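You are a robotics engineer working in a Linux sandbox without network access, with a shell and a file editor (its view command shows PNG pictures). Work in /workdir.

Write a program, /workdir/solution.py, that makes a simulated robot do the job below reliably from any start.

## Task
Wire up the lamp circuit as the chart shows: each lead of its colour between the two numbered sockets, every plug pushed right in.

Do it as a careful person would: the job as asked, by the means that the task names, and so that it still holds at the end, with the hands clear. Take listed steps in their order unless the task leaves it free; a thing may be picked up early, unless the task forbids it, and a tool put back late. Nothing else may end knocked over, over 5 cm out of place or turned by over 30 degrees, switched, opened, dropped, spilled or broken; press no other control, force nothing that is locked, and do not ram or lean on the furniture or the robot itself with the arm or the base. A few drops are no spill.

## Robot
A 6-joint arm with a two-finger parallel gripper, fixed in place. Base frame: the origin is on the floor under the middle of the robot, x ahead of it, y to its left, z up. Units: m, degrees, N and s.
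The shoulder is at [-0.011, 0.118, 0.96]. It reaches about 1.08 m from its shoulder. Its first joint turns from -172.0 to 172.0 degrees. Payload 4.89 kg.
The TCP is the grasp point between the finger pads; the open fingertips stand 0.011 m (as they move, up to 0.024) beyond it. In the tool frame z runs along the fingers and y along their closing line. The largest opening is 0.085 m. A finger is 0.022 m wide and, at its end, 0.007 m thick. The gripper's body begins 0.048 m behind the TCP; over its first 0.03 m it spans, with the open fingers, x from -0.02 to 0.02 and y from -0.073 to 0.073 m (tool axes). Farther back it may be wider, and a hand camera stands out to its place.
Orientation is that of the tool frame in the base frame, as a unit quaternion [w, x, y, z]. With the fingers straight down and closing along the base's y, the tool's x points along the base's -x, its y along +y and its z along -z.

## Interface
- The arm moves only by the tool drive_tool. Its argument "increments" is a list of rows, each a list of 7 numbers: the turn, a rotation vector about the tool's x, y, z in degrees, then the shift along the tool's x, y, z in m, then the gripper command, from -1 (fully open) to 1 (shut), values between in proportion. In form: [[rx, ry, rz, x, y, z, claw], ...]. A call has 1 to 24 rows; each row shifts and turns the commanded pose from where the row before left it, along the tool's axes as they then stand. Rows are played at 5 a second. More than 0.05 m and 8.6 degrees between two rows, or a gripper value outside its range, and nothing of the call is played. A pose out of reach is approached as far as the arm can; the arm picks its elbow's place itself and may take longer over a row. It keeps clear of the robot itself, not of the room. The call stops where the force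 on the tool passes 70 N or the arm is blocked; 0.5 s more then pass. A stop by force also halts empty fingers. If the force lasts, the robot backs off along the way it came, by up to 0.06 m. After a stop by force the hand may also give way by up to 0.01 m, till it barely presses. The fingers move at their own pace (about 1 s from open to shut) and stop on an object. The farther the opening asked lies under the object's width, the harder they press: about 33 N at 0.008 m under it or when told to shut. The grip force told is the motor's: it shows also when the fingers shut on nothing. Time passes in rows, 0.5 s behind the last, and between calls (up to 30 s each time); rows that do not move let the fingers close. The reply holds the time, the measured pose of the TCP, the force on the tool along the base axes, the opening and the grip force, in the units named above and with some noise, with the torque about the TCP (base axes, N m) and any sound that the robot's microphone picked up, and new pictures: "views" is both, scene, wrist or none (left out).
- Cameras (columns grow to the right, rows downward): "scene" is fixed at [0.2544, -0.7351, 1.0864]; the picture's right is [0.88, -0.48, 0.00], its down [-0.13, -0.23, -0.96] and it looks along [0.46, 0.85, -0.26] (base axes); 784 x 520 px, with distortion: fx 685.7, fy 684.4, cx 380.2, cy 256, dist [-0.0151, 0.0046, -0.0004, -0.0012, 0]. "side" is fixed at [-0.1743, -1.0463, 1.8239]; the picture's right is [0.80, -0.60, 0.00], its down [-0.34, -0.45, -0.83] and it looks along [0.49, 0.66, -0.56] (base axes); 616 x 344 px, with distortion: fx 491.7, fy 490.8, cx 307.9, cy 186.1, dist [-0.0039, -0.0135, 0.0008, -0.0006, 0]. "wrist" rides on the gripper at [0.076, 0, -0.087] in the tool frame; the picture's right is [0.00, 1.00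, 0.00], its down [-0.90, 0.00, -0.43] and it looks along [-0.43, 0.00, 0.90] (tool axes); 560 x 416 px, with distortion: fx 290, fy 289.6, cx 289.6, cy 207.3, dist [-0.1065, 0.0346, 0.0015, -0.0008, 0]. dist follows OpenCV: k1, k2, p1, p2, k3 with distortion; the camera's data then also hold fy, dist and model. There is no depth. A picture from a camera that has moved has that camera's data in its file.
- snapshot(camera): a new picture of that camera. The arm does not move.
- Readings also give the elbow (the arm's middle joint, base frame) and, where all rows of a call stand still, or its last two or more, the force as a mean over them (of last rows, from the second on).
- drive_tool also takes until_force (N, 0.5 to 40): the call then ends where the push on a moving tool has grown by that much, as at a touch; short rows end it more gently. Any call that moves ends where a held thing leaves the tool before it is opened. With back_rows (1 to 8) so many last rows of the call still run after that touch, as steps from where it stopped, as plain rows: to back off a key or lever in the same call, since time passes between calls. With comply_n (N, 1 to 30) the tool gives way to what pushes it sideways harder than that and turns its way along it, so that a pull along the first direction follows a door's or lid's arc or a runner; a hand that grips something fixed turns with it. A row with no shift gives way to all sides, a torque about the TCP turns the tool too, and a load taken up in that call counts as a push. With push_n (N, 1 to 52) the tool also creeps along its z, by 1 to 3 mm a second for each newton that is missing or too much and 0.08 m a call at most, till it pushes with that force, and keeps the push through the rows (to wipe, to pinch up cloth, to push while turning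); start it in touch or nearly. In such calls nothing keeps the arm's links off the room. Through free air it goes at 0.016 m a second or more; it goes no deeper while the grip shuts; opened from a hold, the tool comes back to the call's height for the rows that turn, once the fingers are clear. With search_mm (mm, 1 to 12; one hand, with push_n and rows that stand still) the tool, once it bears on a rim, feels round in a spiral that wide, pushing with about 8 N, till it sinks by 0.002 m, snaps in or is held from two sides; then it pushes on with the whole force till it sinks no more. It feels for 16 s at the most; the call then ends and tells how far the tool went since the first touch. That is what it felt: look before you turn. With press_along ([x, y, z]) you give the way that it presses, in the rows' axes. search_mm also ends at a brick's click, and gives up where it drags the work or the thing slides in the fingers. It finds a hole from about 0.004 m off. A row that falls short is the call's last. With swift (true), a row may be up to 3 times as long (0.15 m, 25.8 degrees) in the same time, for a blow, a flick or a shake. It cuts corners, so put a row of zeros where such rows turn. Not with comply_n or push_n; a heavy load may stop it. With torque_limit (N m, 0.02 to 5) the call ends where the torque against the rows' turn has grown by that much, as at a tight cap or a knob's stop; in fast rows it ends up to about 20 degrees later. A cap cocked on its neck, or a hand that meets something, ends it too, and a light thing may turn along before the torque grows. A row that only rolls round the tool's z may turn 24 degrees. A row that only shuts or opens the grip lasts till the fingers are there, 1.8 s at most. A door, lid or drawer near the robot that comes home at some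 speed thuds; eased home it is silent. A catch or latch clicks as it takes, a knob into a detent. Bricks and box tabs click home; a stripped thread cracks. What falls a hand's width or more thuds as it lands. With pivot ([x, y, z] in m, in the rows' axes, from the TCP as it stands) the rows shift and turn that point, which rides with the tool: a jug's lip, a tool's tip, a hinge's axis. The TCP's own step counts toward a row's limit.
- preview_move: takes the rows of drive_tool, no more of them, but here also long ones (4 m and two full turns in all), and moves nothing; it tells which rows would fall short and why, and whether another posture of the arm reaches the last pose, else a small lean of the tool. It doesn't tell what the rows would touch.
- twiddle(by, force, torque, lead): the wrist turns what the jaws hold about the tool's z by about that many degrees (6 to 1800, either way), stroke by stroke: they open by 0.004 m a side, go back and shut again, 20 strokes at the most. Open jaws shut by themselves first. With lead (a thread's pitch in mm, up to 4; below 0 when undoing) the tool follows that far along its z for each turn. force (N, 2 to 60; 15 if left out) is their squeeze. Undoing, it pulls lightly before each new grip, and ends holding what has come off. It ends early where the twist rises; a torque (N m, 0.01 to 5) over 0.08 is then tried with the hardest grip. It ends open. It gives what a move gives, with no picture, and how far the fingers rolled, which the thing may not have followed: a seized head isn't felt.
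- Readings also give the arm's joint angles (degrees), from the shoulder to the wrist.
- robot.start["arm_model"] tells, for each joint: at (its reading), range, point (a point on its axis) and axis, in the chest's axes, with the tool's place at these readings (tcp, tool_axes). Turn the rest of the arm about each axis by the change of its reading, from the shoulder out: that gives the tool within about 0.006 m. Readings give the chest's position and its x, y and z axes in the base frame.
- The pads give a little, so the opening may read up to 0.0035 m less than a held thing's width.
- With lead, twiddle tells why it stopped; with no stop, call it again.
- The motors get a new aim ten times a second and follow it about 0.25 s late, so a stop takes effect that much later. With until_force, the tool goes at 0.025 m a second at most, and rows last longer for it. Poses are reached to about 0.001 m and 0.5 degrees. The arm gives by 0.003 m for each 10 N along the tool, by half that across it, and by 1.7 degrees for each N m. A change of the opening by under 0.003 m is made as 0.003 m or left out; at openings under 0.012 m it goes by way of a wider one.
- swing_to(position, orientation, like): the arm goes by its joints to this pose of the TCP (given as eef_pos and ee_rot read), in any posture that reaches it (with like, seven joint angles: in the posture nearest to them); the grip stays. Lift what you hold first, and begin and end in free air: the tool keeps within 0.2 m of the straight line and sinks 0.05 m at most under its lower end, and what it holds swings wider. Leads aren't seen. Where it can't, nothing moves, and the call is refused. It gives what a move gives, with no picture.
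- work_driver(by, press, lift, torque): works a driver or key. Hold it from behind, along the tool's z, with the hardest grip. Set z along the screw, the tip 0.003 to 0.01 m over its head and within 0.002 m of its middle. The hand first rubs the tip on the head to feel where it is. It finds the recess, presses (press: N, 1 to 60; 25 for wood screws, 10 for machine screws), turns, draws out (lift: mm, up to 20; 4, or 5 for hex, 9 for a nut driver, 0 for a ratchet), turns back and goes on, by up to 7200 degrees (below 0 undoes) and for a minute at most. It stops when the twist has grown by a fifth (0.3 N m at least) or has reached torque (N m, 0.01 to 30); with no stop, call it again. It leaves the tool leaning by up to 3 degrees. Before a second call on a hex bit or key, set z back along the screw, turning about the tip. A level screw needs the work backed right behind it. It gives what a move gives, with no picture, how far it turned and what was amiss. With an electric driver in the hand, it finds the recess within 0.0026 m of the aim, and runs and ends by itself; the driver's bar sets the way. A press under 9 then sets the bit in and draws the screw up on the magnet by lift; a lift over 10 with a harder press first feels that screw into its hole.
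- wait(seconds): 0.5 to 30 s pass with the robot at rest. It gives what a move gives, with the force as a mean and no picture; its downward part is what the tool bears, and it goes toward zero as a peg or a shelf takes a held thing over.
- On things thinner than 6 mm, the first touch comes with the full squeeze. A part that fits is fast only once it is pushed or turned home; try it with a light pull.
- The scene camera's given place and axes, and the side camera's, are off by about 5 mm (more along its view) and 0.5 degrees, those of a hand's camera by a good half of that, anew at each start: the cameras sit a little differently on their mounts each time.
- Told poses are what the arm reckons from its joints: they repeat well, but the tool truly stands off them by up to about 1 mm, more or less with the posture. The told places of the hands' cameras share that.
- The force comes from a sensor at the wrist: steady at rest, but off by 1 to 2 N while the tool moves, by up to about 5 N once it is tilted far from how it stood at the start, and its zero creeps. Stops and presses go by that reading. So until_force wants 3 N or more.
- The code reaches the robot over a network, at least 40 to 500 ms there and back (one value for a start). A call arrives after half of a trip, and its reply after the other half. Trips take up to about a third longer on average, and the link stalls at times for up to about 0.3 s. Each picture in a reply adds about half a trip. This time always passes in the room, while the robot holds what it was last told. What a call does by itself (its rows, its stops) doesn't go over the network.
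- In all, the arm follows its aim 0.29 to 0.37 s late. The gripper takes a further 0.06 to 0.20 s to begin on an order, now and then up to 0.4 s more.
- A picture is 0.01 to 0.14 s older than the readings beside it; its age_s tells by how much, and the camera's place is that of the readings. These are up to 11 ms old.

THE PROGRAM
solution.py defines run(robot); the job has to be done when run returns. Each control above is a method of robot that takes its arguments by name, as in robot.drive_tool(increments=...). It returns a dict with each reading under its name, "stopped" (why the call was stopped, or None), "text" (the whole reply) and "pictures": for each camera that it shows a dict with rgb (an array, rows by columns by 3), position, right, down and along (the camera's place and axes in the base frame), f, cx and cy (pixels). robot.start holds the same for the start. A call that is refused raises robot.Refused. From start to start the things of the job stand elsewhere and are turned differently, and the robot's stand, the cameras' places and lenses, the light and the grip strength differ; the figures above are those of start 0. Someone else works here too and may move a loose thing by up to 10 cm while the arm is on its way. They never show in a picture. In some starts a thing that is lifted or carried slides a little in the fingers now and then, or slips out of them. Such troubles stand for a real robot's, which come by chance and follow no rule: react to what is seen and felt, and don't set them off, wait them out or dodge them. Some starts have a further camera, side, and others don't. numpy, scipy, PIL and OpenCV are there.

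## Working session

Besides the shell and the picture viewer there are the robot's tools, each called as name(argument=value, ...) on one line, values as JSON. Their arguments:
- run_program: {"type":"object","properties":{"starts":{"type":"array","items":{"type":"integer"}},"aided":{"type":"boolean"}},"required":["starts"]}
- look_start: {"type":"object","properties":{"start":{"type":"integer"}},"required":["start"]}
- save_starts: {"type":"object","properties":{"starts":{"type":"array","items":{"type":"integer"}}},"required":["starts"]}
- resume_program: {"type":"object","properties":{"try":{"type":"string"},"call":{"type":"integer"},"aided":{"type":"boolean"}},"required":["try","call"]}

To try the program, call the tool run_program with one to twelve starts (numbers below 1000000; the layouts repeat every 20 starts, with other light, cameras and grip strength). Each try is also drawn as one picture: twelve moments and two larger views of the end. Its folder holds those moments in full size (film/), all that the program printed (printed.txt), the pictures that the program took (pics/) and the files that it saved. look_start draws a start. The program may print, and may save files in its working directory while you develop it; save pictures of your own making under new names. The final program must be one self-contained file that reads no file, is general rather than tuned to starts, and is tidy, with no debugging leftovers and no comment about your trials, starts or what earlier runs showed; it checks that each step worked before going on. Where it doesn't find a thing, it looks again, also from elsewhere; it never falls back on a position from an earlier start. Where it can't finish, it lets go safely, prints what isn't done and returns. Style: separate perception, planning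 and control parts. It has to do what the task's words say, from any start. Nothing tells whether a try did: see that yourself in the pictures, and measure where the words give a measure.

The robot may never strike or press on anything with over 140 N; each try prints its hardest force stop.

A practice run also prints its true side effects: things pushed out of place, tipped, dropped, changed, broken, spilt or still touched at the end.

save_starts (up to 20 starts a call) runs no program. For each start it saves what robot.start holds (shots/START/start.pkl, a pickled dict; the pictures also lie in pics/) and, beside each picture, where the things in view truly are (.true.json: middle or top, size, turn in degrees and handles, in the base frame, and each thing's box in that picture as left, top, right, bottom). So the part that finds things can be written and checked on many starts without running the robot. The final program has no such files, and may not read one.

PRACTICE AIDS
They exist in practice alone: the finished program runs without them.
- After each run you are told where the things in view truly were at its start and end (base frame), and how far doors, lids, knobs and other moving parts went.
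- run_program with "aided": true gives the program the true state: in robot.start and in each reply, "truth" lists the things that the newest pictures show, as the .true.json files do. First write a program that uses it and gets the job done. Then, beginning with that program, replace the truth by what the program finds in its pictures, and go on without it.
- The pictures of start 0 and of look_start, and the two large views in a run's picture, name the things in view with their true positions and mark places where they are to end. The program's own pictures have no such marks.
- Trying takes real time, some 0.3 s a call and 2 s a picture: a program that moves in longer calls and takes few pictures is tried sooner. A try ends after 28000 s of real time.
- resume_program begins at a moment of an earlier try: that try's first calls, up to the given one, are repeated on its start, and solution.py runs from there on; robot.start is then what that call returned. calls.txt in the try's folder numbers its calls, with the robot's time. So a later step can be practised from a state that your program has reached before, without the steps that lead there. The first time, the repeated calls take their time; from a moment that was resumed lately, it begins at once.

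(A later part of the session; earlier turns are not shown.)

```bash
cd /workdir; cat src/50_plan.py src/60_hand.py
```

```text
# ======================================================================== planning: what to do next


@dataclass(frozen=True)
class Wire:
    """One line of the chart. Sockets are counted from 0."""
    colour: str
    sockets: tuple

    def other(self, socket):
        return sum(self.sockets) - socket

    def loop(self, offsets):
        """Points along the U that the finished lead will roughly form in front of its sockets."""
        first, second = offsets[list(self.sockets)]
        angles = np.linspace(0, np.pi, 81)
        across = np.sign(np.cos(angles)) * np.abs(np.cos(angles)) ** 1.4
        depth = 0.545 * CABLE_LENGTH - 0.19 * abs(first - second)
        return np.c_[-0.04 - depth * np.sin(angles), (first + second) / 2 + across * (first - second) / 2]


WIRES = tuple(Wire(colour, (first - 1, second - 1)) for colour, first, second in CHART)


@dataclass
class Move:
    """A loose plug, the lead that it belongs to, and the socket it is to go into."""
    lead: Lead
    wire: Wire
    plug: Plug
    socket: int

    @property
    def partner(self):
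        return next((plug for plug in self.lead.plugs if plug is not self.plug), None)


def match_leads(leads, wires, offsets):
    """Pairs of a loose lead and the wire it will become: the shortest ways within each colour."""
    pairs = []
    for colour in COLOURS:
        own = [lead for lead in leads if lead.plugs[0].colour == colour]
        wanted = [wire for wire in wires if wire.colour == colour]
        count = min(len(own), len(wanted))
        options = [list(zip(some, order)) for some in itertools.combinations(own, count)
                   for order in itertools.permutations(wanted, count)]
        pairs += min(options, key=lambda option: sum(
            (lead.plugs[0].middle[1] - offsets[k]) ** 2 for lead, wire in option for k in wire.sockets))
    return pairs


def overshadowed(plug, loop):
    """From 0 to 1, how much a loop would hinder gripping a plug; most where it hangs above the bench."""
    distances = np.linalg.norm(plug.point([-0.02, -0.005, 0.01])[:, None, :2] - loop, axis=-1).min(0)
    return float(np.max(np.clip((0.030 - distances) / 0.012, 0, 1) * np.interp(loop[:, 0], (-0.19, -0.13), (0.4, 1))))


def order_leads(pairs, offsets):
    """The order in which finished loops come to lie on as few waiting leads as possible.

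    A covered lead counts the more, the farther it has to travel.
    """
    harm = np.zeros((len(pairs), len(pairs)))
    for (i, (_, done)), (j, (lead, wire)) in itertools.permutations(enumerate(pairs), 2):
        low, high = sorted(offsets[list(done.sockets)])
        sides = np.array([plug.middle[1] for plug in lead.plugs])
        covered = np.clip(np.minimum(sides - low, high - sides) / 0.04 + 1, 0, 1).mean()
        travel = np.abs(offsets[list(wire.sockets)] - sides.mean()).max()
        harm[i, j] = (0.5 * covered * (1 + (travel / 0.15) ** 2)
                      + sum(overshadowed(plug, done.loop(offsets)) for plug in lead.plugs))
    order = min(itertools.permutations(range(len(pairs))), key=lambda p: np.triu(harm[np.ix_(p, p)]).sum())
    return [pairs[k] for k in order]


def first_moves(lead, wire, offsets):
    """Moves that begin a lead, best first: left plug to left socket, and away from its partner."""
    if len(lead.plugs) == 1:
        plug = lead.plugs[0]
        return [Move(lead, wire, plug, min(wire.sockets, key=lambda k: abs(offsets[k] - plug.middle[1])))]
    loop = np.vstack([lead.plugs[0].middle[:2], lead.cable, lead.plugs[1].middle[:2]])
    turning = np.sum(loop[:, 0] * np.roll(loop[:, 1], -1) - loop[:, 1] * np.roll(loop[:, 0], -1))
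    left, right = lead.plugs if turning > 0 else lead.plugs[::-1]
    left_socket, right_socket = sorted(wire.sockets)
    moves = [(offsets[left_socket] - right.middle[1], Move(lead, wire, left, left_socket)),
             (left.middle[1] - offsets[right_socket], Move(lead, wire, right, right_socket))]
    return [move for _, move in sorted(moves, key=lambda entry: max(entry[0] - 0.09, 4 * (0.09 - entry[0])))]


def plan_moves(leads, seated, offsets, setbacks):
    """All possible moves, the next one first: half-done leads, then new ones; after setbacks a move waits."""
    moves = []
    for lead in leads:
        anchor = lead.plugs[0].socket
        if anchor is not None and len(lead.plugs) == 2:
            wire = next(wire for wire in WIRES if anchor in wire.sockets)
            moves.append(Move(lead, wire, lead.plugs[1], wire.other(anchor)))
    loose = [lead for lead in leads if lead.plugs[0].socket is None]
    untouched = [wire for wire in WIRES if not any(k in seated for k in wire.sockets)]
    for lead, wire in order_leads(match_leads(loose, untouched, offsets), offsets):
        moves += first_moves(lead, wire, offsets)
    return sorted(moves, key=lambda move: setbacks[move.socket] // 4)


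def in_the_way(moves, offsets):
    """The waiting moves whose plugs the first move's loop would come to hinder, worst first."""
    first = moves[0]
    if first.lead.plugs[0].socket is not None:
        return []
    rated = [(overshadowed(move.plug, first.wire.loop(offsets)), move) for move in moves if move.lead is not first.lead]
    return [move for share, move in sorted(rated, key=lambda entry: -entry[0]) if share > 0.5]


def loops_before(moves, move, offsets):
    """The loops that will be laid before a move's lead has its turn."""
    earlier = itertools.takewhile(lambda other: other.lead is not move.lead, moves)
    return [wire.loop(offsets) for wire in {other.wire for other in earlier}]


def free_spot(mosaic, move, wanted, loops=(), neighbours=None):
    """A place near wanted for the middle of a loose plug, with room for the fingers round it.

    loops are still to be laid. With neighbours, the plug has to leave its place, and not toward those.
    """
    grid, plug, partner = mosaic.grid, move.plug, move.partner
    taken = np.uint8((mosaic.cover.sum(-1) > 0.4) | ~mosaic.top)
    grid.draw(taken, plug.point([BODY_HALF, SLEEVE_END]), 0.020, 0)
    if partner is not None:
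        grid.draw(taken, move.lead.cable_from(plug)[:20], 0.008, 0)
    weight = np.float32(taken) + 2 * at_least(taken, 8)
    for loop in loops:
        grid.draw(weight, loop, 0.008, 1.0)
    clutter = cv2.blur(weight, (44, 50)) + 0.4 * cv2.blur(weight, (70, 90))
    spots = grid.points[::5, ::5].reshape(-1, 2)
    anchored = partner is not None and partner.socket is not None
    spots = spots[(spots[:, 0] > (-0.25 if anchored else -0.22)) & (spots[:, 0] < -0.11) & (np.abs(spots[:, 1]) < 0.38)]
    costs = grid.read(clutter, spots) + 1.2 * np.linalg.norm(spots - wanted[:2], axis=1)
    if anchored:
        costs += np.linalg.norm(spots - partner.point(SLEEVE_END)[:2], axis=1) > 0.7 * CABLE_LENGTH
    if neighbours is not None:
        ways = spots - plug.middle[:2]
        costs += np.linalg.norm(ways, axis=1) < 0.03
        for other in neighbours:
            toward = (other.middle - plug.middle)[:2]
            share = np.clip(ways @ toward / (ways * ways + 1e-9).sum(1), 0, 1)
            closest = np.linalg.norm(share[:, None] * ways - toward, axis=1)
            costs += 0.3 * (closest < min(np.linalg.norm(toward), 0.025) - 0.001)
            if np.linalg.norm(toward) < 0.028:
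                costs += 0.3 * (np.abs((ways - toward) @ heading(plug.yaw + 90)[:2]) < 0.055)
    return spots[np.argmin(costs)]


# ======================================================================== planning: grips


def clears_boxes(position, axes, opening):
    """Whether the hand keeps off the boxes and the chart at this pose in the row's frame."""
    half = opening / 2
    slices = [(0, 0.011, half + 0.008, FINGER_REACH), (0, 0.012, half + 0.016, 0.010), (0, 0.019, half + 0.036, -0.015),
              (0, 0.020, 0.068, -0.048), (0, 0.042, 0.065, -0.080), (0.076, 0.030, 0.030, -0.070)]
    corners = np.array([(x + a * dx, b * dy, z) for x, dx, dy, z in slices for a in (1, -1) for b in (1, -1)])
    points = position + corners @ axes.T
    return not any(((points[:, 0] > depth) & (points[:, 2] < height)).any() for depth, height in BOX_PROFILE)


@dataclass
class Grip:
    """A way to take hold from above. along is the place on the plug or, far behind, on its cable.

    way is where the lead points there; slide is how far to move it that way before it is lifted.
    """
    position: np.ndarray
    yaw: float
    way: float
    opening: float
    along: float
    risk: float = 0.0
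    slide: float = 0.0

    @property
    def on_body(self):
        return abs(self.along) < 0.021


def slide_free(near, along):
    """How far to slide a plug gripped here, so that it lifts no cable with it; and the risk that is left."""
    plug = near.plug
    crossings = np.array([t for t in np.arange(-0.040, PIN_TIP, 0.004)
                          if near.area(near.tall | near.fixed, plug.point(t), plug.yaw, (0, 0.004), (0, 0.008)) > 4])
    ahead, behind = crossings[crossings >= along], crossings[crossings < along]
    if len(ahead):
        return ahead.min() - PIN_TIP - 0.012, 0.8 * (len(behind) > 0)
    if len(behind) and along > SLEEVE_END:
        advance = behind.max() + 0.06
        return (advance, 0.2) if plug.point(PIN_TIP + advance)[0] < -0.045 else (0.0, 0.8)
    return 0.0, 0.0


def rate_grip(near, point, yaw, opening, along, flipped=False):
    """The grip at this point of a plug or its cable, with its risk; None where the hand cannot go."""
    length = (-FINGER_HALF_WIDTH - 0.0015, FINGER_HALF_WIDTH + 0.002)
    outer = opening / 2 + FINGER_THICKNESS + 0.0015
    flat = near.area(near.any, point, yaw, length, (0, outer))
    slide, risk = slide_free(near, along)
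    risk += (near.area(near.tall, point, yaw, length, (0, outer)) / 8
             + near.area(near.thick, point, yaw, length, (0, outer + 0.005)) / 8
             + near.area(near.fixed, point, yaw, length, (0, outer + 0.010)))
    if abs(along) < 0.021:
        tips = max(point[2] - 0.0043, 0.004 if flat > 4 else 0)
        risk += 0.3 * (flat > 4) + flat / 600
    else:
        tips = 0.0
        risk += flat / 12 + near.area(near.any, point, yaw, (-0.017, 0.017), (0, outer + 0.004)) / 150
    hand_yaw = wrap(yaw + 180 * flipped)
    position = np.r_[point[:2], tips + FINGER_REACH]
    if abs(hand_yaw) > LARGEST_YAW or not clears_boxes(position, hand_axes(hand_yaw), opening):
        return None
    return Grip(position, hand_yaw, yaw, opening, along, risk, slide)


def grip_for_socket(near):
    """The best grip from which the plug can go straight into a socket, or None."""
    plug = near.plug
    grips = [rate_grip(near, plug.point(along), plug.yaw, opening, along)
             for along in np.arange(-0.013, 0.0021, 0.003) for opening in (0.021, 0.016)]
    return min((grip for grip in grips if grip and -25 < plug.pitch < 10), default=None,
               key=lambda grip: grip.risk + 25 * abs(grip.along + 0.005) + 0.1 * (grip.opening < 0.02))


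def grip_for_clearing(near, tried):
    """The best grip anywhere on a plug, its pin or the first stretch of its cable, away from tried places."""
    plug, cable = near.plug, near.cable
    places = [(plug.point(along), plug.yaw, 0.017, along) for along in np.arange(-0.020, 0.0201, 0.004)]
    places += [(plug.point(along), plug.yaw, 0.013, along) for along in (0.031, -0.031, -0.035)]
    places += [(cable[k - 2:k + 3].mean(0), bearing(cable[k - 2] - cable[k + 2]), 0.013, SLEEVE_END - k * CABLE_STEP)
               for k in range(2, len(cable) - 2) if near.cable_shows[k - 2:k + 3].all()]
    grips = [rate_grip(near, *place, flipped) for place in places for flipped in (False, True)]
    return min((grip for grip in grips if grip), default=None, key=lambda grip: (
        grip.risk + 8 * abs(grip.along) + abs(grip.yaw) / 400
        + sum(np.linalg.norm(grip.position[:2] - spot[:2]) < 0.012 for spot in tried)))


def grip_for_seated(plug):
    """The grip on the sleeve of a plug in its socket, from which the fingers push on the body's rear face."""
    along = -BODY_HALF - FINGER_HALF_WIDTH - 0.002
    return Grip(plug.point(along) + (FINGER_REACH - 0.005) * UP, 0.0, 0.0, 0.021, along)


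# ======================================================================== control: the hand


class Hand:
    """Straight moves in the row's frame. The robot adds up steps, so the aim is kept here too."""

    def __init__(self, robot):
        self.robot, self.reply = robot, robot.start
        self.row = Row(SOCKET_HEIGHT * UP, 0.0)
        self.mount = np.zeros(6)
        self.opening = FULL_OPENING
        self.sounds = []
        self.snagged = False
        self.idle_force = np.zeros(3)
        self.aim = self._measured()

    @property
    def position(self):
        return self.row.from_base(self._measured()[0])

    @property
    def turn(self):
        """The hand's turn away from fingers down and facing the sockets."""
        return self.row.axes.T @ self._measured()[1] @ FINGERS_DOWN

    @property
    def yaw(self):
        return bearing(self.turn[:, 0])

    @property
    def force(self):
        return np.array(self.reply["force"], float) @ self.row.axes

    @property
    def width(self):
        return self.reply["grip_width"]

    def _measured(self):
        w, x, y, z = self.reply["ee_rot"]
        return np.array(self.reply["eef_pos"], float), Rotation.from_quat([x, y, z, w]).as_matrix()

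    def _drive(self, steps, **options):
        claw = 1 - 2 * self.opening / FULL_OPENING
        self.reply = self.robot.drive_tool(increments=[[*map(float, step), claw] for step in steps], **options)
        self.sounds += re.findall(r"[a-z]+", str(self.reply.get("heard") or ""))
        if self.reply["stopped"]:
            self.aim = self._measured()
        return not self.reply["stopped"]

    def _move(self, goal, goal_axes, step, guard):
        position, axes = self.aim
        shift, turn = goal - position, Rotation.from_matrix(axes.T @ goal_axes).as_rotvec()
        count = int(np.ceil(max(np.linalg.norm(shift) / step, np.degrees(np.linalg.norm(turn)) / 8, 1)))
        steps = [np.r_[np.degrees(turn), shift @ axes @ Rotation.from_rotvec(turn * k / count).as_matrix()] / count
                 for k in range(count)]
        for first in range(0, count, 24):
            if not self._drive(steps[first:first + 24], **({"until_force": guard} if guard else {})):
                return False
        self.aim = goal, goal_axes
        if np.linalg.norm(self._measured()[0] - goal) > 0.02:
            self.aim = self._measured()
            return False
        return True

    def go(self, position, yaw=0.0, tilt=0.0, step=0.045, guard=None):
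        """Go straight to a pose; with guard, stop at that force. True on arrival."""
        return self._move(self.row.to_base(position), self.row.axes @ hand_axes(yaw, tilt), step, guard)

    def shift(self, vector, step=0.02, guard=None):
        return self._move(self.aim[0] + self.row.axes @ vector, self.aim[1], step, guard)

    def set_opening(self, opening):
        self.opening = opening
        self._drive(np.zeros((2, 6)))

    def feel_for_hole(self, force):
        """Press ahead and feel round till the held pin sinks in."""
        ahead = self.row.axes[:, 0] @ self.aim[1]
        self._drive(np.zeros((4, 6)), push_n=force, search_mm=5, press_along=ahead.tolist())
        self.aim = self._measured()

    def look(self):
        self._drive(np.zeros((1, 6)), views="wrist")
        return View(self.reply["pictures"]["wrist"], self.mount)

    def in_hand(self, plug):
        """A plug's pose relative to the hand."""
        return plug.moved(self.turn.T, -self.turn.T @ self.position)

    def in_row(self, held):
        return held.moved(self.turn, self.position)
```

```bash
cd /workdir; cat src/65_skills.py src/70_job.py; cat dev/t_log.py
```

```text
# ======================================================================== control: handling plugs

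CARRY = 0.055
HOVER = 0.085
CLEAR_OF_LEADS = 0.31
LANE = -0.10
SNAG_FORCE = 6
LARGEST_PUSH = 42


def holds_plug(hand):
    return 0.0095 < hand.width < 0.014


def let_go(hand):
    """Open a little and rise out of the leads' reach. A cable that has caught on a finger is eased off."""
    hand.set_opening(min(max(hand.width + 0.008, 0.013), FULL_OPENING))
    for ahead, side, turn in ((0.06, 0.0, 0), (0.03, 0.05, 30), (0.0, -0.10, -60), (-0.04, 0.05, 30)):
        if hand.shift((CLEAR_OF_LEADS - hand.position[2]) * UP, guard=SNAG_FORCE):
            return
        hand.snagged = True
        log('caught', hand.position * 1000, hand.force)
        x, y, z = hand.position
        if z < HOVER:
            hand.shift(np.array([-0.012, side / 5, -0.003]), guard=2 * SNAG_FORCE)
        else:
            hand.opening = 0.013 if hand.opening > 0.04 else FULL_OPENING
            hand.go([min(x + ahead, -0.07), y + side, max(z - 0.03, HOVER)],
                    np.clip(hand.yaw + turn, -60, 60), guard=2 * SNAG_FORCE)
    hand.shift((CLEAR_OF_LEADS - hand.position[2]) * UP, step=0.003, guard=35)


def take(hand, grip):
    """Lower the fingers round a plug or cable and shut them. False if they are stopped or hold the wrong thing."""
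    hand.opening = grip.opening
    above = np.r_[grip.position[:2], max(0.065, grip.position[2] + 0.02)]
    if hand.go(above + 0.025 * UP, grip.yaw) and hand.go(above, grip.yaw, step=0.015):
        hand.idle_force = hand.force
        hand.go(grip.position + 0.016 * UP + above - hand.position, grip.yaw, guard=4)
        touch = 0.003 if grip.position[2] < FINGER_REACH + 0.001 else 0.0
        hand.shift(grip.position - touch * UP - hand.position, step=0.003, guard=4)
        log('take', (hand.position - grip.position) * 1000, hand.force)
        if hand.position[2] < grip.position[2] + 0.003:
            hand.set_opening(0.0)
            log('shut', hand.width, hand.force)
            if holds_plug(hand) if grip.on_body else 0.0006 < hand.width < 0.009:
                return True
    let_go(hand)
    return False


def slide_out(hand, grip):
    """Slide what is held along the bench, out from under anything that lies across it."""
    way = heading(grip.way) * grip.slide
    way *= min(1, max(hand.position[0] + 0.31, 0) / max(-way[0], 1e-6))
    return not grip.slide or (hand.shift(0.0015 * UP) and hand.shift(way, guard=SNAG_FORCE))


def follow(hand, path, yaw=0.0):
    """Carry something through points; False where it snags or is lost."""
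    arrived = all(hand.go(point, yaw, step=0.01, guard=SNAG_FORCE) for point in path)
    hand.snagged |= not arrived
    return arrived


def lift(hand, grip):
    return follow(hand, [np.r_[hand.position[:2], CARRY]], grip.yaw)


def set_down(hand, backward=np.zeros(3)):
    """Lower what is held to the bench and leave it there."""
    for _ in range(3):
        goal = np.r_[(hand.position + backward)[:2], FINGER_REACH + 0.002]
        if hand.shift(goal - hand.position, step=0.004, guard=4) or hand.position[2] < CARRY:
            break
    let_go(hand)


def lay_down(hand, grip, held, spot, yaw):
    """Put the held plug's middle on a spot, last drawing it backward so that it trails straight."""
    hand_yaw = float(np.clip(grip.yaw + wrap(yaw - held.yaw - grip.yaw), -LARGEST_YAW, LARGEST_YAW))
    place = np.r_[spot - (attitude(hand_yaw) @ held.middle)[:2], CARRY]
    place[0] = np.clip(place[0], -0.32, -0.08)
    ahead = (0.015 if grip.along < SLEEVE_END else 0.0) * heading(hand_yaw + held.yaw)
    follow(hand, [place + ahead], hand_yaw)
    set_down(hand, -ahead)


def carry_path(start, socket_side):
    """A low way to a socket: the lead stays flat on the bench and so keeps its shape."""
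    return [np.array([min(start[0], LANE), start[1], CARRY]), np.array([LANE, socket_side, CARRY])]


def haul_path(start, socket_side, landing):
    """A way high enough for the whole lead to hang free, which then lays its other plug on landing."""
    high = CABLE_LENGTH + 0.08
    return [np.array([-0.13, start[1], high]), np.array([landing[0] + 0.07, landing[1], high]),
            np.array([landing[0] - 0.06, landing[1], high / 2]), np.array([LANE - 0.04, socket_side, 0.10]),
            np.array([LANE, socket_side, CARRY])]


class Insertion:
    """Puts the held plug into a socket. The pin's tip is steered by the measured pose of the hand.

    bias is where sockets are felt to be, against where they are seen; it is improved in place.
    """

    def __init__(self, hand, held, socket, bias):
        self.hand, self.held, self.bias = hand, held, bias
        self.hole = np.array([0.0, hand.row.offsets[socket], SOCKET_HEIGHT])
        self.trim = np.zeros(3)

    @property
    def tip(self):
        return self.hand.in_row(self.held).point(PIN_TIP) - self.hole

    def pose(self, depth):
        yaw, tilt = -self.held.yaw, -self.held.pitch
        return self.hole + depth * AHEAD + self.trim - attitude(yaw, tilt) @ self.held.point(PIN_TIP), yaw, tilt

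    def go(self, depth, **options):
        return self.hand.go(*self.pose(depth), **options)

    def sight(self):
        """See how the plug lies in the fingers and where the socket is beside its pin."""
        hand = self.hand
        if not self.go(-0.035, step=0.01, guard=SNAG_FORCE) and np.abs(self.tip + 0.035 * AHEAD).max() > 0.005:
            return False
        view = hand.look()
        plug, agreement = measure_held(view, hand.row, hand.in_row(self.held))
        log('sight', (hand.in_hand(plug).middle - self.held.middle) * 1000, round(hand.in_hand(plug).yaw, 1), round(hand.in_hand(plug).pitch - self.held.pitch, 1), round(agreement, 2))
        if agreement > 0.45:
            self.held = hand.in_hand(plug)
        ring = ring_beside_pin(view, hand.row, self.hole)
        log('ring', ring and round(ring * 1000, 1))
        self.hole[1] += ring or 0.0
        position, yaw, tilt = self.pose(PIN_TIP - BODY_HALF)
        return holds_plug(hand) and abs(tilt) < 30 and clears_boxes(position, hand_axes(yaw, tilt), hand.width)

    def enter(self):
        """Bring the pin into the hole, by feel if it meets the rim."""
        for depth in (-0.010, -0.006, -0.003):
            self.go(depth, step=0.004, guard=SNAG_FORCE)
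            self.trim[1:] -= 0.8 * (self.tip - self.bias)[1:]
        log('front', self.tip * 1000, self.trim * 1000)
        self.go(0.008, step=0.002, guard=8)
        log('enter', self.tip * 1000, self.hand.force)
        if self.tip[0] < 0.004 and holds_plug(self.hand):
            before = self.tip[0]
            self.hand.feel_for_hole(12)
            log('search', self.tip * 1000, self.hand.force)
            if self.tip[0] < max(before + 0.002, 0.003) or np.abs(self.tip[1:]).max() > 0.008:
                return False
            self.bias[1:] += 0.5 * (np.clip(self.tip, -0.001, 0.001) - self.bias)[1:]
        return holds_plug(self.hand)

    def press_home(self):
        """Push till the plug snaps in, and a little more; give up where the fingers slide along it.

        The arm gives under the push and would wedge the pin, so the hand yields to side forces.
        """
        hand, home = self.hand, PIN_TIP - BODY_HALF
        hand.sounds.clear()
        self.trim[1:] = self.tip[1:]
        for depth in home + 0.002 * np.arange(12):
            snapped = "snap" in hand.sounds
            moved = self.go(depth, step=0.003)
            log('push', depth, self.tip * 1000, hand.force, hand.sounds)
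            sliding = self.tip[0] > home + 0.004 or hand.position[0] > -FINGER_HALF_WIDTH - 0.005
            if snapped or sliding or not moved or hand.force[0] < -LARGEST_PUSH:
                break
            self.trim += ARM_GIVE * (0, 0.7, 1) * (hand.force - hand.idle_force)
        self.trim[1:] = self.tip[1:]
        self.go(self.tip[0] + 0.001, step=0.004)
        return "snap" in hand.sounds


# ======================================================================== control: looking


class Scout:
    """Takes the hand camera to where something can be seen, and measures it."""

    FAR_POSES = (([0.48, 0.05, 1.05], 0, 40), ([0.42, 0.0, 1.15], 0, 35), ([0.45, 0.2, 1.08], -20, 40),
                 ([0.45, -0.15, 1.08], 20, 40), ([0.55, 0.05, 1.1], 0, 30))
    # Beside the row's middle, yaw, tilt, back from the sockets, up from the bench.
    RING_POSES = ((0.24, -25, 35, 0.10, 0.12), (0.22, 30, 5, 0.08, 0.12), (0.0, 0, 50, 0.11, 0.13),
                  (-0.22, -30, 5, 0.08, 0.12), (-0.24, 25, 35, 0.10, 0.12))

    def __init__(self, hand):
        self.hand = hand

    def survey(self):
        """Find the row of sockets and calibrate the camera on it. True if that worked."""
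        hand, base = self.hand, self.hand.row
        for pose in self.FAR_POSES:
            hand.row = base
            hand.go(*pose)
            rough = find_row(hand.look())
            if rough is None:
                continue
            hand.row, views = rough, []
            for side, yaw, tilt, back, up in self.RING_POSES:
                hand.go(np.array([0, side, up]) - back * heading(yaw), yaw, tilt)
                views.append(hand.look())
            fit = adjust_row(views, rough)
            if fit:
                hand.row, hand.mount = fit
                return True
        return False

    def overview(self, misses):
        """The whole bench. After misses it is seen from nearer and from other places."""
        hand, sheets = self.hand, []
        hand.opening = FULL_OPENING
        back, up, sides = -0.235, CLEAR_OF_LEADS, (-0.3, 0.0, 0.3)
        if misses:
            back, up = (-0.19, -0.15, -0.23)[misses % 3], 0.26
            sides = np.linspace(-0.34, 0.34, 5) + 0.04 * (-1) ** misses
        for side in sorted(sides, key=lambda side: -side * hand.position[1]):
            hand.go([back, side, up])
            sheets.append(Sheet(hand.look(), hand.row, WHOLE_BENCH, FULL_OPENING))
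        return Mosaic(sheets)

    def near_views(self, point, yaw):
        """Two near pictures of a point, from left and right of a line through it."""
        hand, views = self.hand, []
        left = heading(yaw + 90)
        for side in sorted((-0.035, 0.035), key=lambda side: -side * (hand.position - point) @ left):
            spot = point + side * left
            hand.go([min(spot[0] + 0.015, -0.035), spot[1], HOVER])
            views.append(hand.look())
        return views

    def surroundings(self, views, plug, middle, seated):
        grid = Grid.around(middle, 0.12, height=CABLE_RADIUS)
        return Surroundings([Sheet(view, self.hand.row, grid, FULL_OPENING) for view in views], plug, seated)

    def inspect(self, plug, seated):
        """The plug's exact pose and what lies round it, or None if it is no longer there."""
        row, views = self.hand.row, self.near_views(plug.middle, plug.yaw)
        sheets = [Sheet(view, row, Grid.around(plug.middle, 0.07), FULL_OPENING) for view in views]
        guesses = [found for sheet in sheets for found in find_plugs(Mosaic([sheet]), plug.colour, seated)
                   if np.linalg.norm(found.middle - plug.middle) < 0.02]

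        def merit(fit):
            distance = np.linalg.norm((fit[0].middle - plug.middle)[:2])
            return fit[1] - 20 * max(distance - 0.008, 0) - 0.1 * (abs(wrap(fit[0].yaw - plug.yaw)) > 90)

        exact, agreement = max((measure_loose(views, row, guess) for guess in guesses + [plug]), key=merit)
        log('fit', exact.middle * 1000, round(exact.yaw, 1), round(exact.pitch, 1), round(agreement, 2))
        return self.surroundings(views, exact, exact.middle, seated) if agreement > 0.35 else None

    def inspect_cable(self, near, seated):
        """What lies round the stretch of cable behind an inspected plug."""
        middle = np.r_[near.cable[10], 0]
        views = self.near_views(middle, bearing(near.cable[6] - near.cable[14]))
        return self.surroundings(views, near.plug, middle, seated)

    def gaps(self, plugs):
        """How far each plug stands out of its socket, by socket; None where it is missing."""
        hand, gaps = self.hand, {}
        hand.opening = FULL_OPENING
        plugs = sorted(plugs, key=lambda plug: -plug.middle[1] * hand.position[1])
        while plugs:
            group = [plug for plug in plugs if abs(plug.middle[1] - plugs[0].middle[1]) < 0.125]
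            plugs = plugs[len(group):]
            hand.go([-0.03, (group[0].middle[1] + group[-1].middle[1]) / 2, 0.095], 0, 10)
            view = hand.look()
            gaps.update({plug.socket: measure_gap(view, hand.row, plug) for plug in group})
        return gaps


# ======================================================================== job

LARGEST_GAP = 0.0016
MOST_ROUNDS = 70


class Job:
    """Rounds of looking at the bench and moving one plug, till every plug is seen to be home."""

    def __init__(self, robot):
        self.hand = Hand(robot)
        self.scout = Scout(self.hand)
        self.seated = {}
        self.home = set()
        self.setbacks = Counter()
        self.ways_made = Counter()
        self.tried = []
        self.bias = np.array([0.0, 0.0, 0.0003])

    @property
    def seated_plugs(self):
        return [Plug.seated(colour, self.hand.row, socket) for socket, colour in self.seated.items()]

    def find_leads(self, mosaic):
        leads, seated = [], self.seated_plugs
        for colour in COLOURS:
            wires = [wire for wire in WIRES if wire.colour == colour and not set(wire.sockets) <= set(self.seated)]
            anchors = [plug for plug in seated if any(plug.socket in wire.sockets for wire in wires)]
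            if wires:
                leads += find_leads(mosaic, colour, seated, anchors, len(wires))
        return leads

    def shift_plug(self, near, grip, mosaic, moves, move):
        """Move a loose plug to where it can be gripped, now or when its turn comes."""
        hand, plug, offsets = self.hand, near.plug, self.hand.row.offsets
        log('clear', grip)
        self.tried.append(grip.position)
        if not take(hand, grip):
            return
        held = hand.in_hand(plug)
        if not slide_out(hand, grip) or grip.slide > 0 or not lift(hand, grip):
            set_down(hand)
            return
        wanted = plug.middle + grip.slide * heading(grip.way)
        wanted[1] += np.clip(offsets[move.socket] - wanted[1], -0.02, 0.02)
        neighbours = [other.plug for other in moves if other.plug is not move.plug]
        spot = free_spot(mosaic, move, wanted, loops_before(moves, move, offsets), neighbours)
        log('spot', spot * 1000)
        lay_down(hand, grip, held, spot, np.clip(plug.yaw, -25, 25))

    def make_way(self, mosaic, moves):
        """Move aside a plug that the next loop would cover. True if anything was touched."""
        wire = moves[0].wire
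        for move in in_the_way(moves, self.hand.row.offsets):
            if self.ways_made[wire] >= 3:
                break
            self.ways_made[wire] += 1
            log('aside', move.plug.colour, move.plug.middle[:2] * 1000)
            near = self.scout.inspect(move.plug, self.seated_plugs)
            grip = near and grip_for_clearing(near, [])
            if grip and grip.on_body and grip.risk < 1:
                show_near(near, [None, grip])
                self.shift_plug(near, grip, mosaic, moves, move)
                return True
        return False

    def uncover(self, near, mosaic, moves):
        """Move the next plug, which cannot be gripped for its socket where it lies."""
        grip = grip_for_clearing(near, self.tried)
        if grip is None or grip.risk > 0.5:
            far = self.scout.inspect_cable(near, self.seated_plugs)
            grip = min(filter(None, (grip, grip_for_clearing(far, self.tried))), key=lambda g: g.risk, default=None)
            show_near(far, [None, grip])
        if grip:
            self.shift_plug(near, grip, mosaic, moves, moves[0])

    def path_to_socket(self, mosaic, move):
        offsets, partner = self.hand.row.offsets, move.partner
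        side = offsets[move.socket]
        if partner is None or partner.socket is not None or abs(partner.middle[1] - side) < 0.75 * CABLE_LENGTH:
            return carry_path(self.hand.position, side)
        landing = free_spot(mosaic, move, np.array([-0.13, offsets[move.wire.other(move.socket)]]))
        log('haul', landing * 1000)
        return haul_path(self.hand.position, side, landing)

    def plug_in(self, plug, grip, mosaic, move):
        """Take a plug to its socket. If it does not go in, it is laid down again."""
        hand = self.hand
        if not take(hand, grip):
            return False
        held = hand.in_hand(plug)
        insertion = Insertion(hand, replace(held, middle=held.middle * (1, 0, 1), yaw=0.0), move.socket, self.bias)
        if (slide_out(hand, grip) and lift(hand, grip) and follow(hand, self.path_to_socket(mosaic, move))
                and insertion.sight() and insertion.enter()):
            self.seated[move.socket] = plug.colour
            hand.snagged |= not insertion.press_home()
            log('in', "snap" in hand.sounds)
            let_go(hand)
            return True
        log('failed', hand.position * 1000, hand.width, hand.force, hand.reply['stopped'])
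        if not holds_plug(hand):
            let_go(hand)
            return False
        if hand.position[0] > LANE:
            hand.shift((LANE - hand.position[0]) * AHEAD, step=0.005, guard=15)
        lay_down(hand, replace(grip, yaw=0.0), insertion.held, free_spot(mosaic, move, hand.position), 0.0)
        return False

    def advance(self, mosaic, moves):
        """Plug in the next plug, or prepare for that."""
        if self.make_way(mosaic, moves):
            return
        move = moves[0]
        near = self.scout.inspect(move.plug, self.seated_plugs)
        if near:
            grip = grip_for_socket(near)
            show_near(near, [grip, grip_for_clearing(near, self.tried)])
            log('grip', grip)
            if grip is None or grip.risk > 1.2 + self.setbacks[move.socket]:
                self.uncover(near, mosaic, moves)
            elif self.plug_in(near.plug, grip, mosaic, move):
                self.tried = []
                return
        self.setbacks[move.socket] += 1

    def press_again(self, plug, gap):
        plug = replace(plug, middle=plug.middle - gap * AHEAD)
        log('reseat', plug.socket + 1, gap * 1000)
        if take(self.hand, grip_for_seated(plug)):
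            Insertion(self.hand, self.hand.in_hand(plug), plug.socket, self.bias).press_home()
            let_go(self.hand)

    def check_plugs(self):
        """Look at the seated plugs, press home those that stand out, and forget those that are gone."""
        self.hand.snagged = False
        self.hand.sounds.clear()
        gaps = self.scout.gaps(self.seated_plugs)
        for plug in self.seated_plugs:
            k = plug.socket
            for attempt in range(4):
                if gaps[k] is not None and gaps[k] < LARGEST_GAP:
                    break
                if attempt and gaps[k] is not None:
                    self.press_again(plug, gaps[k])
                gaps.update(self.scout.gaps([plug]))
                if gaps[k] is None:
                    del self.seated[k]
                    break
        self.home = {k for k in self.seated if gaps[k] < LARGEST_GAP}

    def work(self):
        if not self.seated and not self.scout.survey():
            return
        hand, misses = self.hand, 0
        for _ in range(MOST_ROUNDS):
            mark(self)
            if hand.snagged or "pop" in hand.sounds or misses == 1 or len(self.seated) == len(SOCKET_SPACING):
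                self.check_plugs()
            if len(self.seated) == len(SOCKET_SPACING) and not hand.snagged or misses > 4:
                return
            mosaic = self.scout.overview(misses)
            leads = self.find_leads(mosaic)
            moves = plan_moves(leads, self.seated, hand.row.offsets, self.setbacks)
            show(self, mosaic, leads, moves[0] if moves else None)
            misses = 0 if moves else misses + 1
            if moves:
                self.advance(mosaic, moves)
        self.check_plugs()

    def finish(self):
        """Leave the hand empty and clear, and say what is not done."""
        hand = self.hand
        if hand.opening == 0:
            set_down(hand)
        if self.seated:
            hand.go([-0.2, hand.position[1], CLEAR_OF_LEADS])
        for wire in WIRES:
            if not set(wire.sockets) <= self.home:
                print(f"Not done: the {wire.colour} lead from {wire.sockets[0] + 1} to {wire.sockets[1] + 1}.")


def run(robot):
    job = Job(robot)
    try:
        job.work()
    except robot.Refused as refusal:
        print(f"A move was refused: {refusal}")
    job.finish()


# ---- development only
import pickle as _pickle, copy as _copy
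np.set_printoptions(precision=1, suppress=True, linewidth=200)
_N = [0]
_PICS = []
_JOB = []
_PAL = np.array([[0,0,255],[0,220,255],[0,200,0],[255,80,0],[255,255,255]],float)


class _Rec:
    def __init__(self, robot):
        self._r = robot; self.start = robot.start; self.Refused = robot.Refused
    def __getattr__(self, name):
        f = getattr(self._r, name)
        def call(*a, **k):
            r = f(*a, **k); _N[0] += 1
            if r.get('pictures'):
                _PICS.append((_N[0], {k: v for k, v in r.items() if k not in ('pictures', 'truth')},
                              {c: {k: v for k, v in p.items() if k != 'rgb'} for c, p in r['pictures'].items()}))
            if r.get('heard') or (r.get('stopped') and 'until_force' not in k): log('   !', r.get('heard'), r.get('stopped'))
            return r
        return call


def log(*a):
    with open('log.txt', 'a') as f:
        print(f'{_N[0]:4d}', *[round(float(x), 4) if isinstance(x, (float, np.floating)) else x for x in a], file=f)


def mark(job):
    state = {k: v for k, v in job.__dict__.items() if k not in ('hand', 'scout', 'ways_made')}; state['row'] = job.hand.row
    hand = {k: v for k, v in job.hand.__dict__.items() if k in ('mount', 'opening', 'aim')}
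    def plain(v):
        if isinstance(v, Row): return ('Row', v.middle, v.yaw, v.offsets)
        if isinstance(v, Plug): return ('Plug', v.colour, v.middle, v.yaw, v.pitch, v.score, v.socket)
        if isinstance(v, Counter): return v
        if isinstance(v, dict): return {k: plain(x) for k, x in v.items()}
        if isinstance(v, list): return [plain(x) for x in v]
        return v
    _pickle.dump((plain(state), hand), open(f'state_{_N[0]:04d}.pkl', 'wb'))
    _pickle.dump(_PICS, open('pics.pkl', 'wb'))
    _JOB[:] = [job]
    log('== seated', sorted(k + 1 for k in job.seated))


def _draw(b, leads=(), chosen=None):
    g = b.grid
    def P(pt):
        x, y = g.pixels(pt); return (int(round(g.shape[1] - 0.5 - x)), int(round(g.shape[0] - 0.5 - y)))
    im = sum(p.image * (b.source == k)[..., None] * p.seen[..., None] for k, p in enumerate(b.sheets))[..., ::-1] * np.array([135, 160, 138])
    im = np.ascontiguousarray(np.uint8(np.clip(im, 0, 255))[::-1, ::-1])
    for l in leads:
        for q in l.cable[::3]: cv2.circle(im, P(q), 1, (255, 0, 255), -1)
        for p in l.plugs:
            cv2.arrowedLine(im, P(p.point(-0.017)), P(p.point(0.033)), (255, 255, 255) if p is chosen else (255, 0, 255), 1, tipLength=0.2)
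    cv2.putText(im, str(_N[0]), (170, 440), 0, 0.8, (255, 255, 255), 2)
    return im


def show(job, mosaic, leads, move):
    cv2.imwrite(f'ov_{_N[0]:04d}.jpg', _draw(mosaic, leads, move and move.plug)[:, 150:1120])
    log('leads', ' '.join(f"{l.plugs[0].colour[:3]}{len(l.plugs)}:{l.score:.1f}" for l in leads),
        '| move', move and (move.plug.colour, move.plug.middle[:2] * 1000, round(move.plug.yaw), move.socket + 1))


def show_near(near, grips):
    g = near.grid; z = 2
    def P(pt):
        x, y = g.pixels(pt); return (int(round((g.shape[1] - 0.5 - x) * z)), int(round((g.shape[0] - 0.5 - y) * z)))
    im = np.uint8(np.clip(near.sheets[0].image[::-1, ::-1, ::-1] * np.array([135, 160, 138]), 0, 255))
    ov = np.zeros((*g.shape, 3), np.uint8); ov[near.any] = (120, 120, 120); ov[near.tall] = (0, 140, 255); ov[near.thick] = (0, 0, 255); ov[near.fixed] = (255, 0, 0)
    im, ov = cv2.resize(im, None, fx=z, fy=z), cv2.resize(ov[::-1, ::-1], None, fx=z, fy=z, interpolation=0)
    for t in (im, ov):
        for q, sh in zip(near.cable, near.cable_shows): cv2.circle(t, P(q), 1, (255, 0, 255) if sh else (90, 0, 90), -1)
        for k, (gr, col) in enumerate(zip(grips, ((0, 255, 0), (255, 255, 0)))):
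            if gr is None: continue
            for s in (1, -1):
                h = gr.opening / 2
                cv2.polylines(t, [np.int32([P(gr.position + a * heading(gr.yaw) + s * b * heading(gr.yaw + 90)) for a, b in ((-.011, h), (.011, h), (.011, h + .0075), (-.011, h + .0075))])], True, col, 1)
            cv2.putText(ov, f'{_N[0]} r{gr.risk:.1f}', (112, 134 + 16 * k), 0, 0.5, col, 1)
    cv2.imwrite(f'nr_{_N[0]:04d}.jpg', np.vstack([im[120:400, 110:370], ov[120:400, 110:370]]))


Grip.__repr__ = lambda g: f'at{g.position * 1000} yaw{g.yaw:.0f} o{g.opening * 1000:.0f} s{g.along * 1000:.0f} r{g.risk:.1f} b{g.slide * 1000:.0f}'
_run = run
def run(robot):
    try:
        _run(_Rec(robot))
    finally:
        _pickle.dump(_PICS, open('pics.pkl', 'wb'))
        print('home', _JOB and len(_JOB[0].home), 'setbacks', _JOB and sum(_JOB[0].setbacks.values()))
```

```bash
cd /workdir; ls runs/015_start20 | head -20; ls runs/015_start20/film; python3 dev/brief.py -b 015_start20 015_start21 015_start23 015_start25 015_start26 015_start27 015_start28 015_start29
```

```text
calls.txt
film
film.png
log.txt
nr_0022.jpg
nr_0053.jpg
nr_0084.jpg
nr_0104.jpg
nr_0137.jpg
nr_0153.jpg
nr_0185.jpg
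nr_0216.jpg
nr_0248.jpg
nr_0284.jpg
nr_0306.jpg
nr_0328.jpg
nr_0350.jpg
nr_0382.jpg
nr_0402.jpg
nr_0433.jpg
00_0s.png
01_47s.png
02_85s.png
03_155s.png
04_235s.png
05_348s.png
06_487s.png
07_692s.png
08_903s.png
09_1111s.png
10_1300s.png
11_1513s.png
## 015_start20
80 yel(-122,2,26)>9 ASIDE black [-188. -69.] CLEAR s0 r0.0 b0 to(-155,-50)
133 yel(-186,-249,-26)>11 r0.2 b36 TAKE[-0.1, -0.4, 10.6]
244 gre(-101,195,-20)>13 r0.0 HAUL [-120. -155.] in18/12N
280 gre(-150,-134,28)>10 ag0.62 r54.9 b-26 CLEAR s-93 r0.0 b-26 w2.0 to(-150,-170)
302 gre(-168,-150,48)>10 r5.9 b-34 CLEAR s-98 r0.0 b-34 w2.9 to(-120,-155)
324 gre(-136,-130,43)>10 ag0.6 r43.5 b-34 CLEAR s-48 r0.0 b-34 w2.0 to(-115,-155)
378 red(-124,322,94)>3 r31.6 CLEAR s31 r0.0 b0 w4.0 to(-160,310)
519 bla(-150,-93,10)>4 r65.4 b-58 CLEAR s-43 r0.0 b-62 w2.3 to(-215,-90)
541 bla(-215,-91,6)>4 z8p1 r0.0 HAUL [-130. -15.] FRONT[-0.2, 1.0] in17/20N
578 bla(-121,46,15)>7 r13.8 b-34 CLEAR s-43 r0.0 b-34 w2.3 to(-170,45)
## 015_start21
18 yel(-175,-212,22)>8 ASIDE black [-104. -75.] CLEAR s0 r0.0 b0 to(-160,-55)
38 yel(-176,-212,22)>8 r1.3 b40 CLEAR s8 r0.2 b40
87 yel(-147,-244,-34)>11 r29.3 b-50 CLEAR s-103 r0.0 b-86 w2.7 to(-190,-180)
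206 gre(-57,175,-2)>13 r0.0 HAUL [-120. -150.] in18/13N
396 yel(-127,-7,8)>9 ASIDE black [-142. -109.] CLEAR s0 r0.0 b0 to(-165,-135)
416 yel(-127,-7,8)>9 r1.5 b36 CLEAR s20 r0.2 b36
494 bla(-139,-31,-2)>4 r0.0 HAUL [-125. -20.] in18/19N
 GAP[10.0, -0.8, 0.24, 0.11]
## 015_start23
18 gre(-110,192,12)>13 ASIDE yellow [ -70. -270.] CLEAR s0 r0.0 b0 to(-125,-250)
38 gre(-111,192,10)>13 r0.0 HAUL [-130. -160.] in18/17N
73 gre(-145,-147,24)>10 SINGLEred r0.0 in18/15N
102 red(-113,132,0)>2 r19.6 CLEAR s-48 r0.0 b-70 w3.0 to(-185,200)
134 red(-181,199,13)>2 r15.8 b40 CLEAR s31 r0.3 b40 w4.1
218 red(-81,276,26)>3 r54.9 CLEAR s-73 r0.0 b0 w3.0 to(-115,210) CAUGHT [-178.4 177.2 79.2] [ 3.4 -0.2 -1.9] CAUGHT [-180. 176.9 89.9] [ 6.3 -0. -2.7]
250 red(-92,285,24)>2 r8.8 CLEAR s-73 r0.1 b-86 w3.0
301 bla(-113,-61,10)>4 ASIDE yellow [-127. -4.] CLEAR s0 r0.0 b0 to(-160,-20)
321 bla(-114,-62,13)>4 ASIDE yellow [-152. 33.] CLEAR s0 r0.0 b0 to(-140,65)
341 bla(-114,-62,13)>4 ASIDE yellow [-154. -19.] CLEAR s0 r0.0 b0 to(-180,-35)
425 yel(-149,60,24)>6 r2.0 b48 CLEAR s8 r0.2 b48
539 yel(-86,-241,-19)>11 r8.8 CLEAR s-88 r0.0 b-86 w3.0 to(-185,-230)
625 blu(-113,-383,-34)>14 r0.0 FRONT[-1.1, -0.2] in18/10N
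655 red(-84,297,13)>2 r12.8 CLEAR s-88 r0.4 b-78 w2.2
675 red(-84,297,13)>2 r10.9 CLEAR s31 r0.1 b0 w4.1 to(-120,310)
## 015_start25
18 bla(-105,-76,6)>4 ASIDE yellow [-69. -22.] CLEAR s0 r0.0 b0 to(-115,-35)
38 bla(-106,-77,4)>4 ASIDE yellow [-80. 21.] CLEAR s0 r0.0 b0 to(-115,35)
247 gre(-105,207,2)>13 r0.0 HAUL [-120. -135.] in18/20N
318 red(-116,168,49)>3 z9p-6 r22.4 b40 CLEAR s31 r0.2 b40 w4.2
432 red(-52,52,-40)>5 r0.8 FAILED [-69. 104.3 43.8] 0.0125 [ 0. -0.5 0.4] None
457 red(-74,48,-22)>5 r12.7 b-42 CLEAR s31 r0.8 b0 w4.2 to(-115,110)
481 red(-90,62,-22)>5 r53.9 b-54 CLEAR s-98 r0.1 b-86 w2.7 to(-185,105)
## 015_start26
18 bla(-109,-94,18)>4 ASIDE yellow [-128. 1.] CLEAR s0 r0.0 b0 to(-115,50)
38 bla(-109,-94,18)>4 ASIDE red [-82. 142.] CLEAR s0 r0.0 b0 to(-130,190)
58 bla(-108,-93,20)>4 r0.0 b-22 HAUL [-130. 5.] in18/11N
94 bla(-106,-70,-38)>7 z11p-15 r157.1 b-42 CLEAR s31 r1.0 b0 w3.9 to(-175,-75)
118 bla(-177,-89,-49)>7 z8p-3 r4.2 CLEAR s8 r0.5 b0 to(-130,10)
174 yel(-80,-121,-58)>11 r29.7 CLEAR s31 r0.0 b0 w3.9 to(-115,-285)
225 yel(-123,-36,-15)>9 r48.3 CLEAR s-78 r0.0 b-86 w1.2 to(-210,-145)
247 yel(-137,-54,-47)>9 r63.2 b-30 CLEAR s-128 r0.0 b-86 w2.7 to(-205,-30)
269 yel(-172,-6,-15)>9 r44.3 b-58 CLEAR s-98 r0.4 b-58 w2.7 to(-225,-25)
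444 gre(-79,235,-18)>13 r0.0 HAUL [-145. -200.] in18/20N
579 red(-97,102,-30)>5 r0.8 FAILED [-67.6 103.6 45.8] 0.0123 [-1.4 0.1 -0.1] None
604 red(-128,128,4)>5 r14.6 b-58 CLEAR s-31 r0.0 b-58 w7.2 to(-190,105)
## 015_start27
18 yel(-52,-187,2)>8 r0.0 SIGHT[0.0, -0.0, 2.0, -0.1, 2.0, 1.0] in17/14N
142 gre(-77,207,12)>13 r0.0 HAUL [-120. -135.] SIGHT[1.6, -0.1, 0.8, -0.1, 2.7, 1.0] in19/13N
332 yel(-151,-18,-17)>9 r20.0 CLEAR s0 r0.6 b0 to(-165,-45)
 GAP[10.0, -0.4, 0.32, 0.1]
## 015_start28
18 yel(-187,-180,0)>8 ASIDE black [-64. -52.] CLEAR s0 r0.0 b0 to(-125,-45)
231 gre(-53,215,28)>13 r0.0 HAUL [-130. -145.] in17/14N
302 red(-108,311,-22)>3 r0.0 FRONT[0.0, 1.0] in18/25N
432 bla(-29,-5,-26)>4 r31.1 b-54 CLEAR s-31 r0.0 b-54 w7.6 to(-115,75)
## 015_start29
78 gre(-75,193,-2)>13 ASIDE yellow [-127. -263.] r0.0 HAUL [-130. -160.] in18/22N
120 gre(-151,-145,40)>10 r0.0 enter2 SEARCH[17.9, 0.1, -1.5] in23/26N NOSNAP
243 red(-98,147,10)>1 z5p17 ag0.39 rNone CLEAR s0 r0.0 b-14 to(-120,170)
327 bla(-62,-65,-12)>4 ASIDE yellow [-115. 1.] CLEAR s0 r0.0 b0 to(-135,-25)
347 bla(-61,-65,-10)>4 ASIDE yellow [-138. -25.] CLEAR s0 r0.0 b-26 to(-170,-15)
369 bla(-61,-65,-10)>4 r0.0 FRONT[-0.2, -1.0] in18/22N
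465 yel(-69,152,13)>6 r20.0 b-58 CLEAR s-108 r0.4 b-86 w2.5 to(-125,70)
491 yel(-165,118,66)>6 z10p1 r4.9 b52 CLEAR s12 r0.2 b52
511 yel(-148,163,75)>6 z10p-1 r20.2 b60 CLEAR s31 r0.2 b60 w3.6
531 yel(-191,-219,66)>8 SINGLEyel r6.7 b-30 CLEAR s-113 r0.0 b-86 w2.9 to(-215,-175)
553 yel(-216,-210,-4)>8 SINGLEyel r0.0 b-22 in18/18N
621 yel(-108,-257,6)>11 r0.8 FAILED [ -70.8 -193.2 45.2] 0.0122 [0.1 1.3 0.3] None
```

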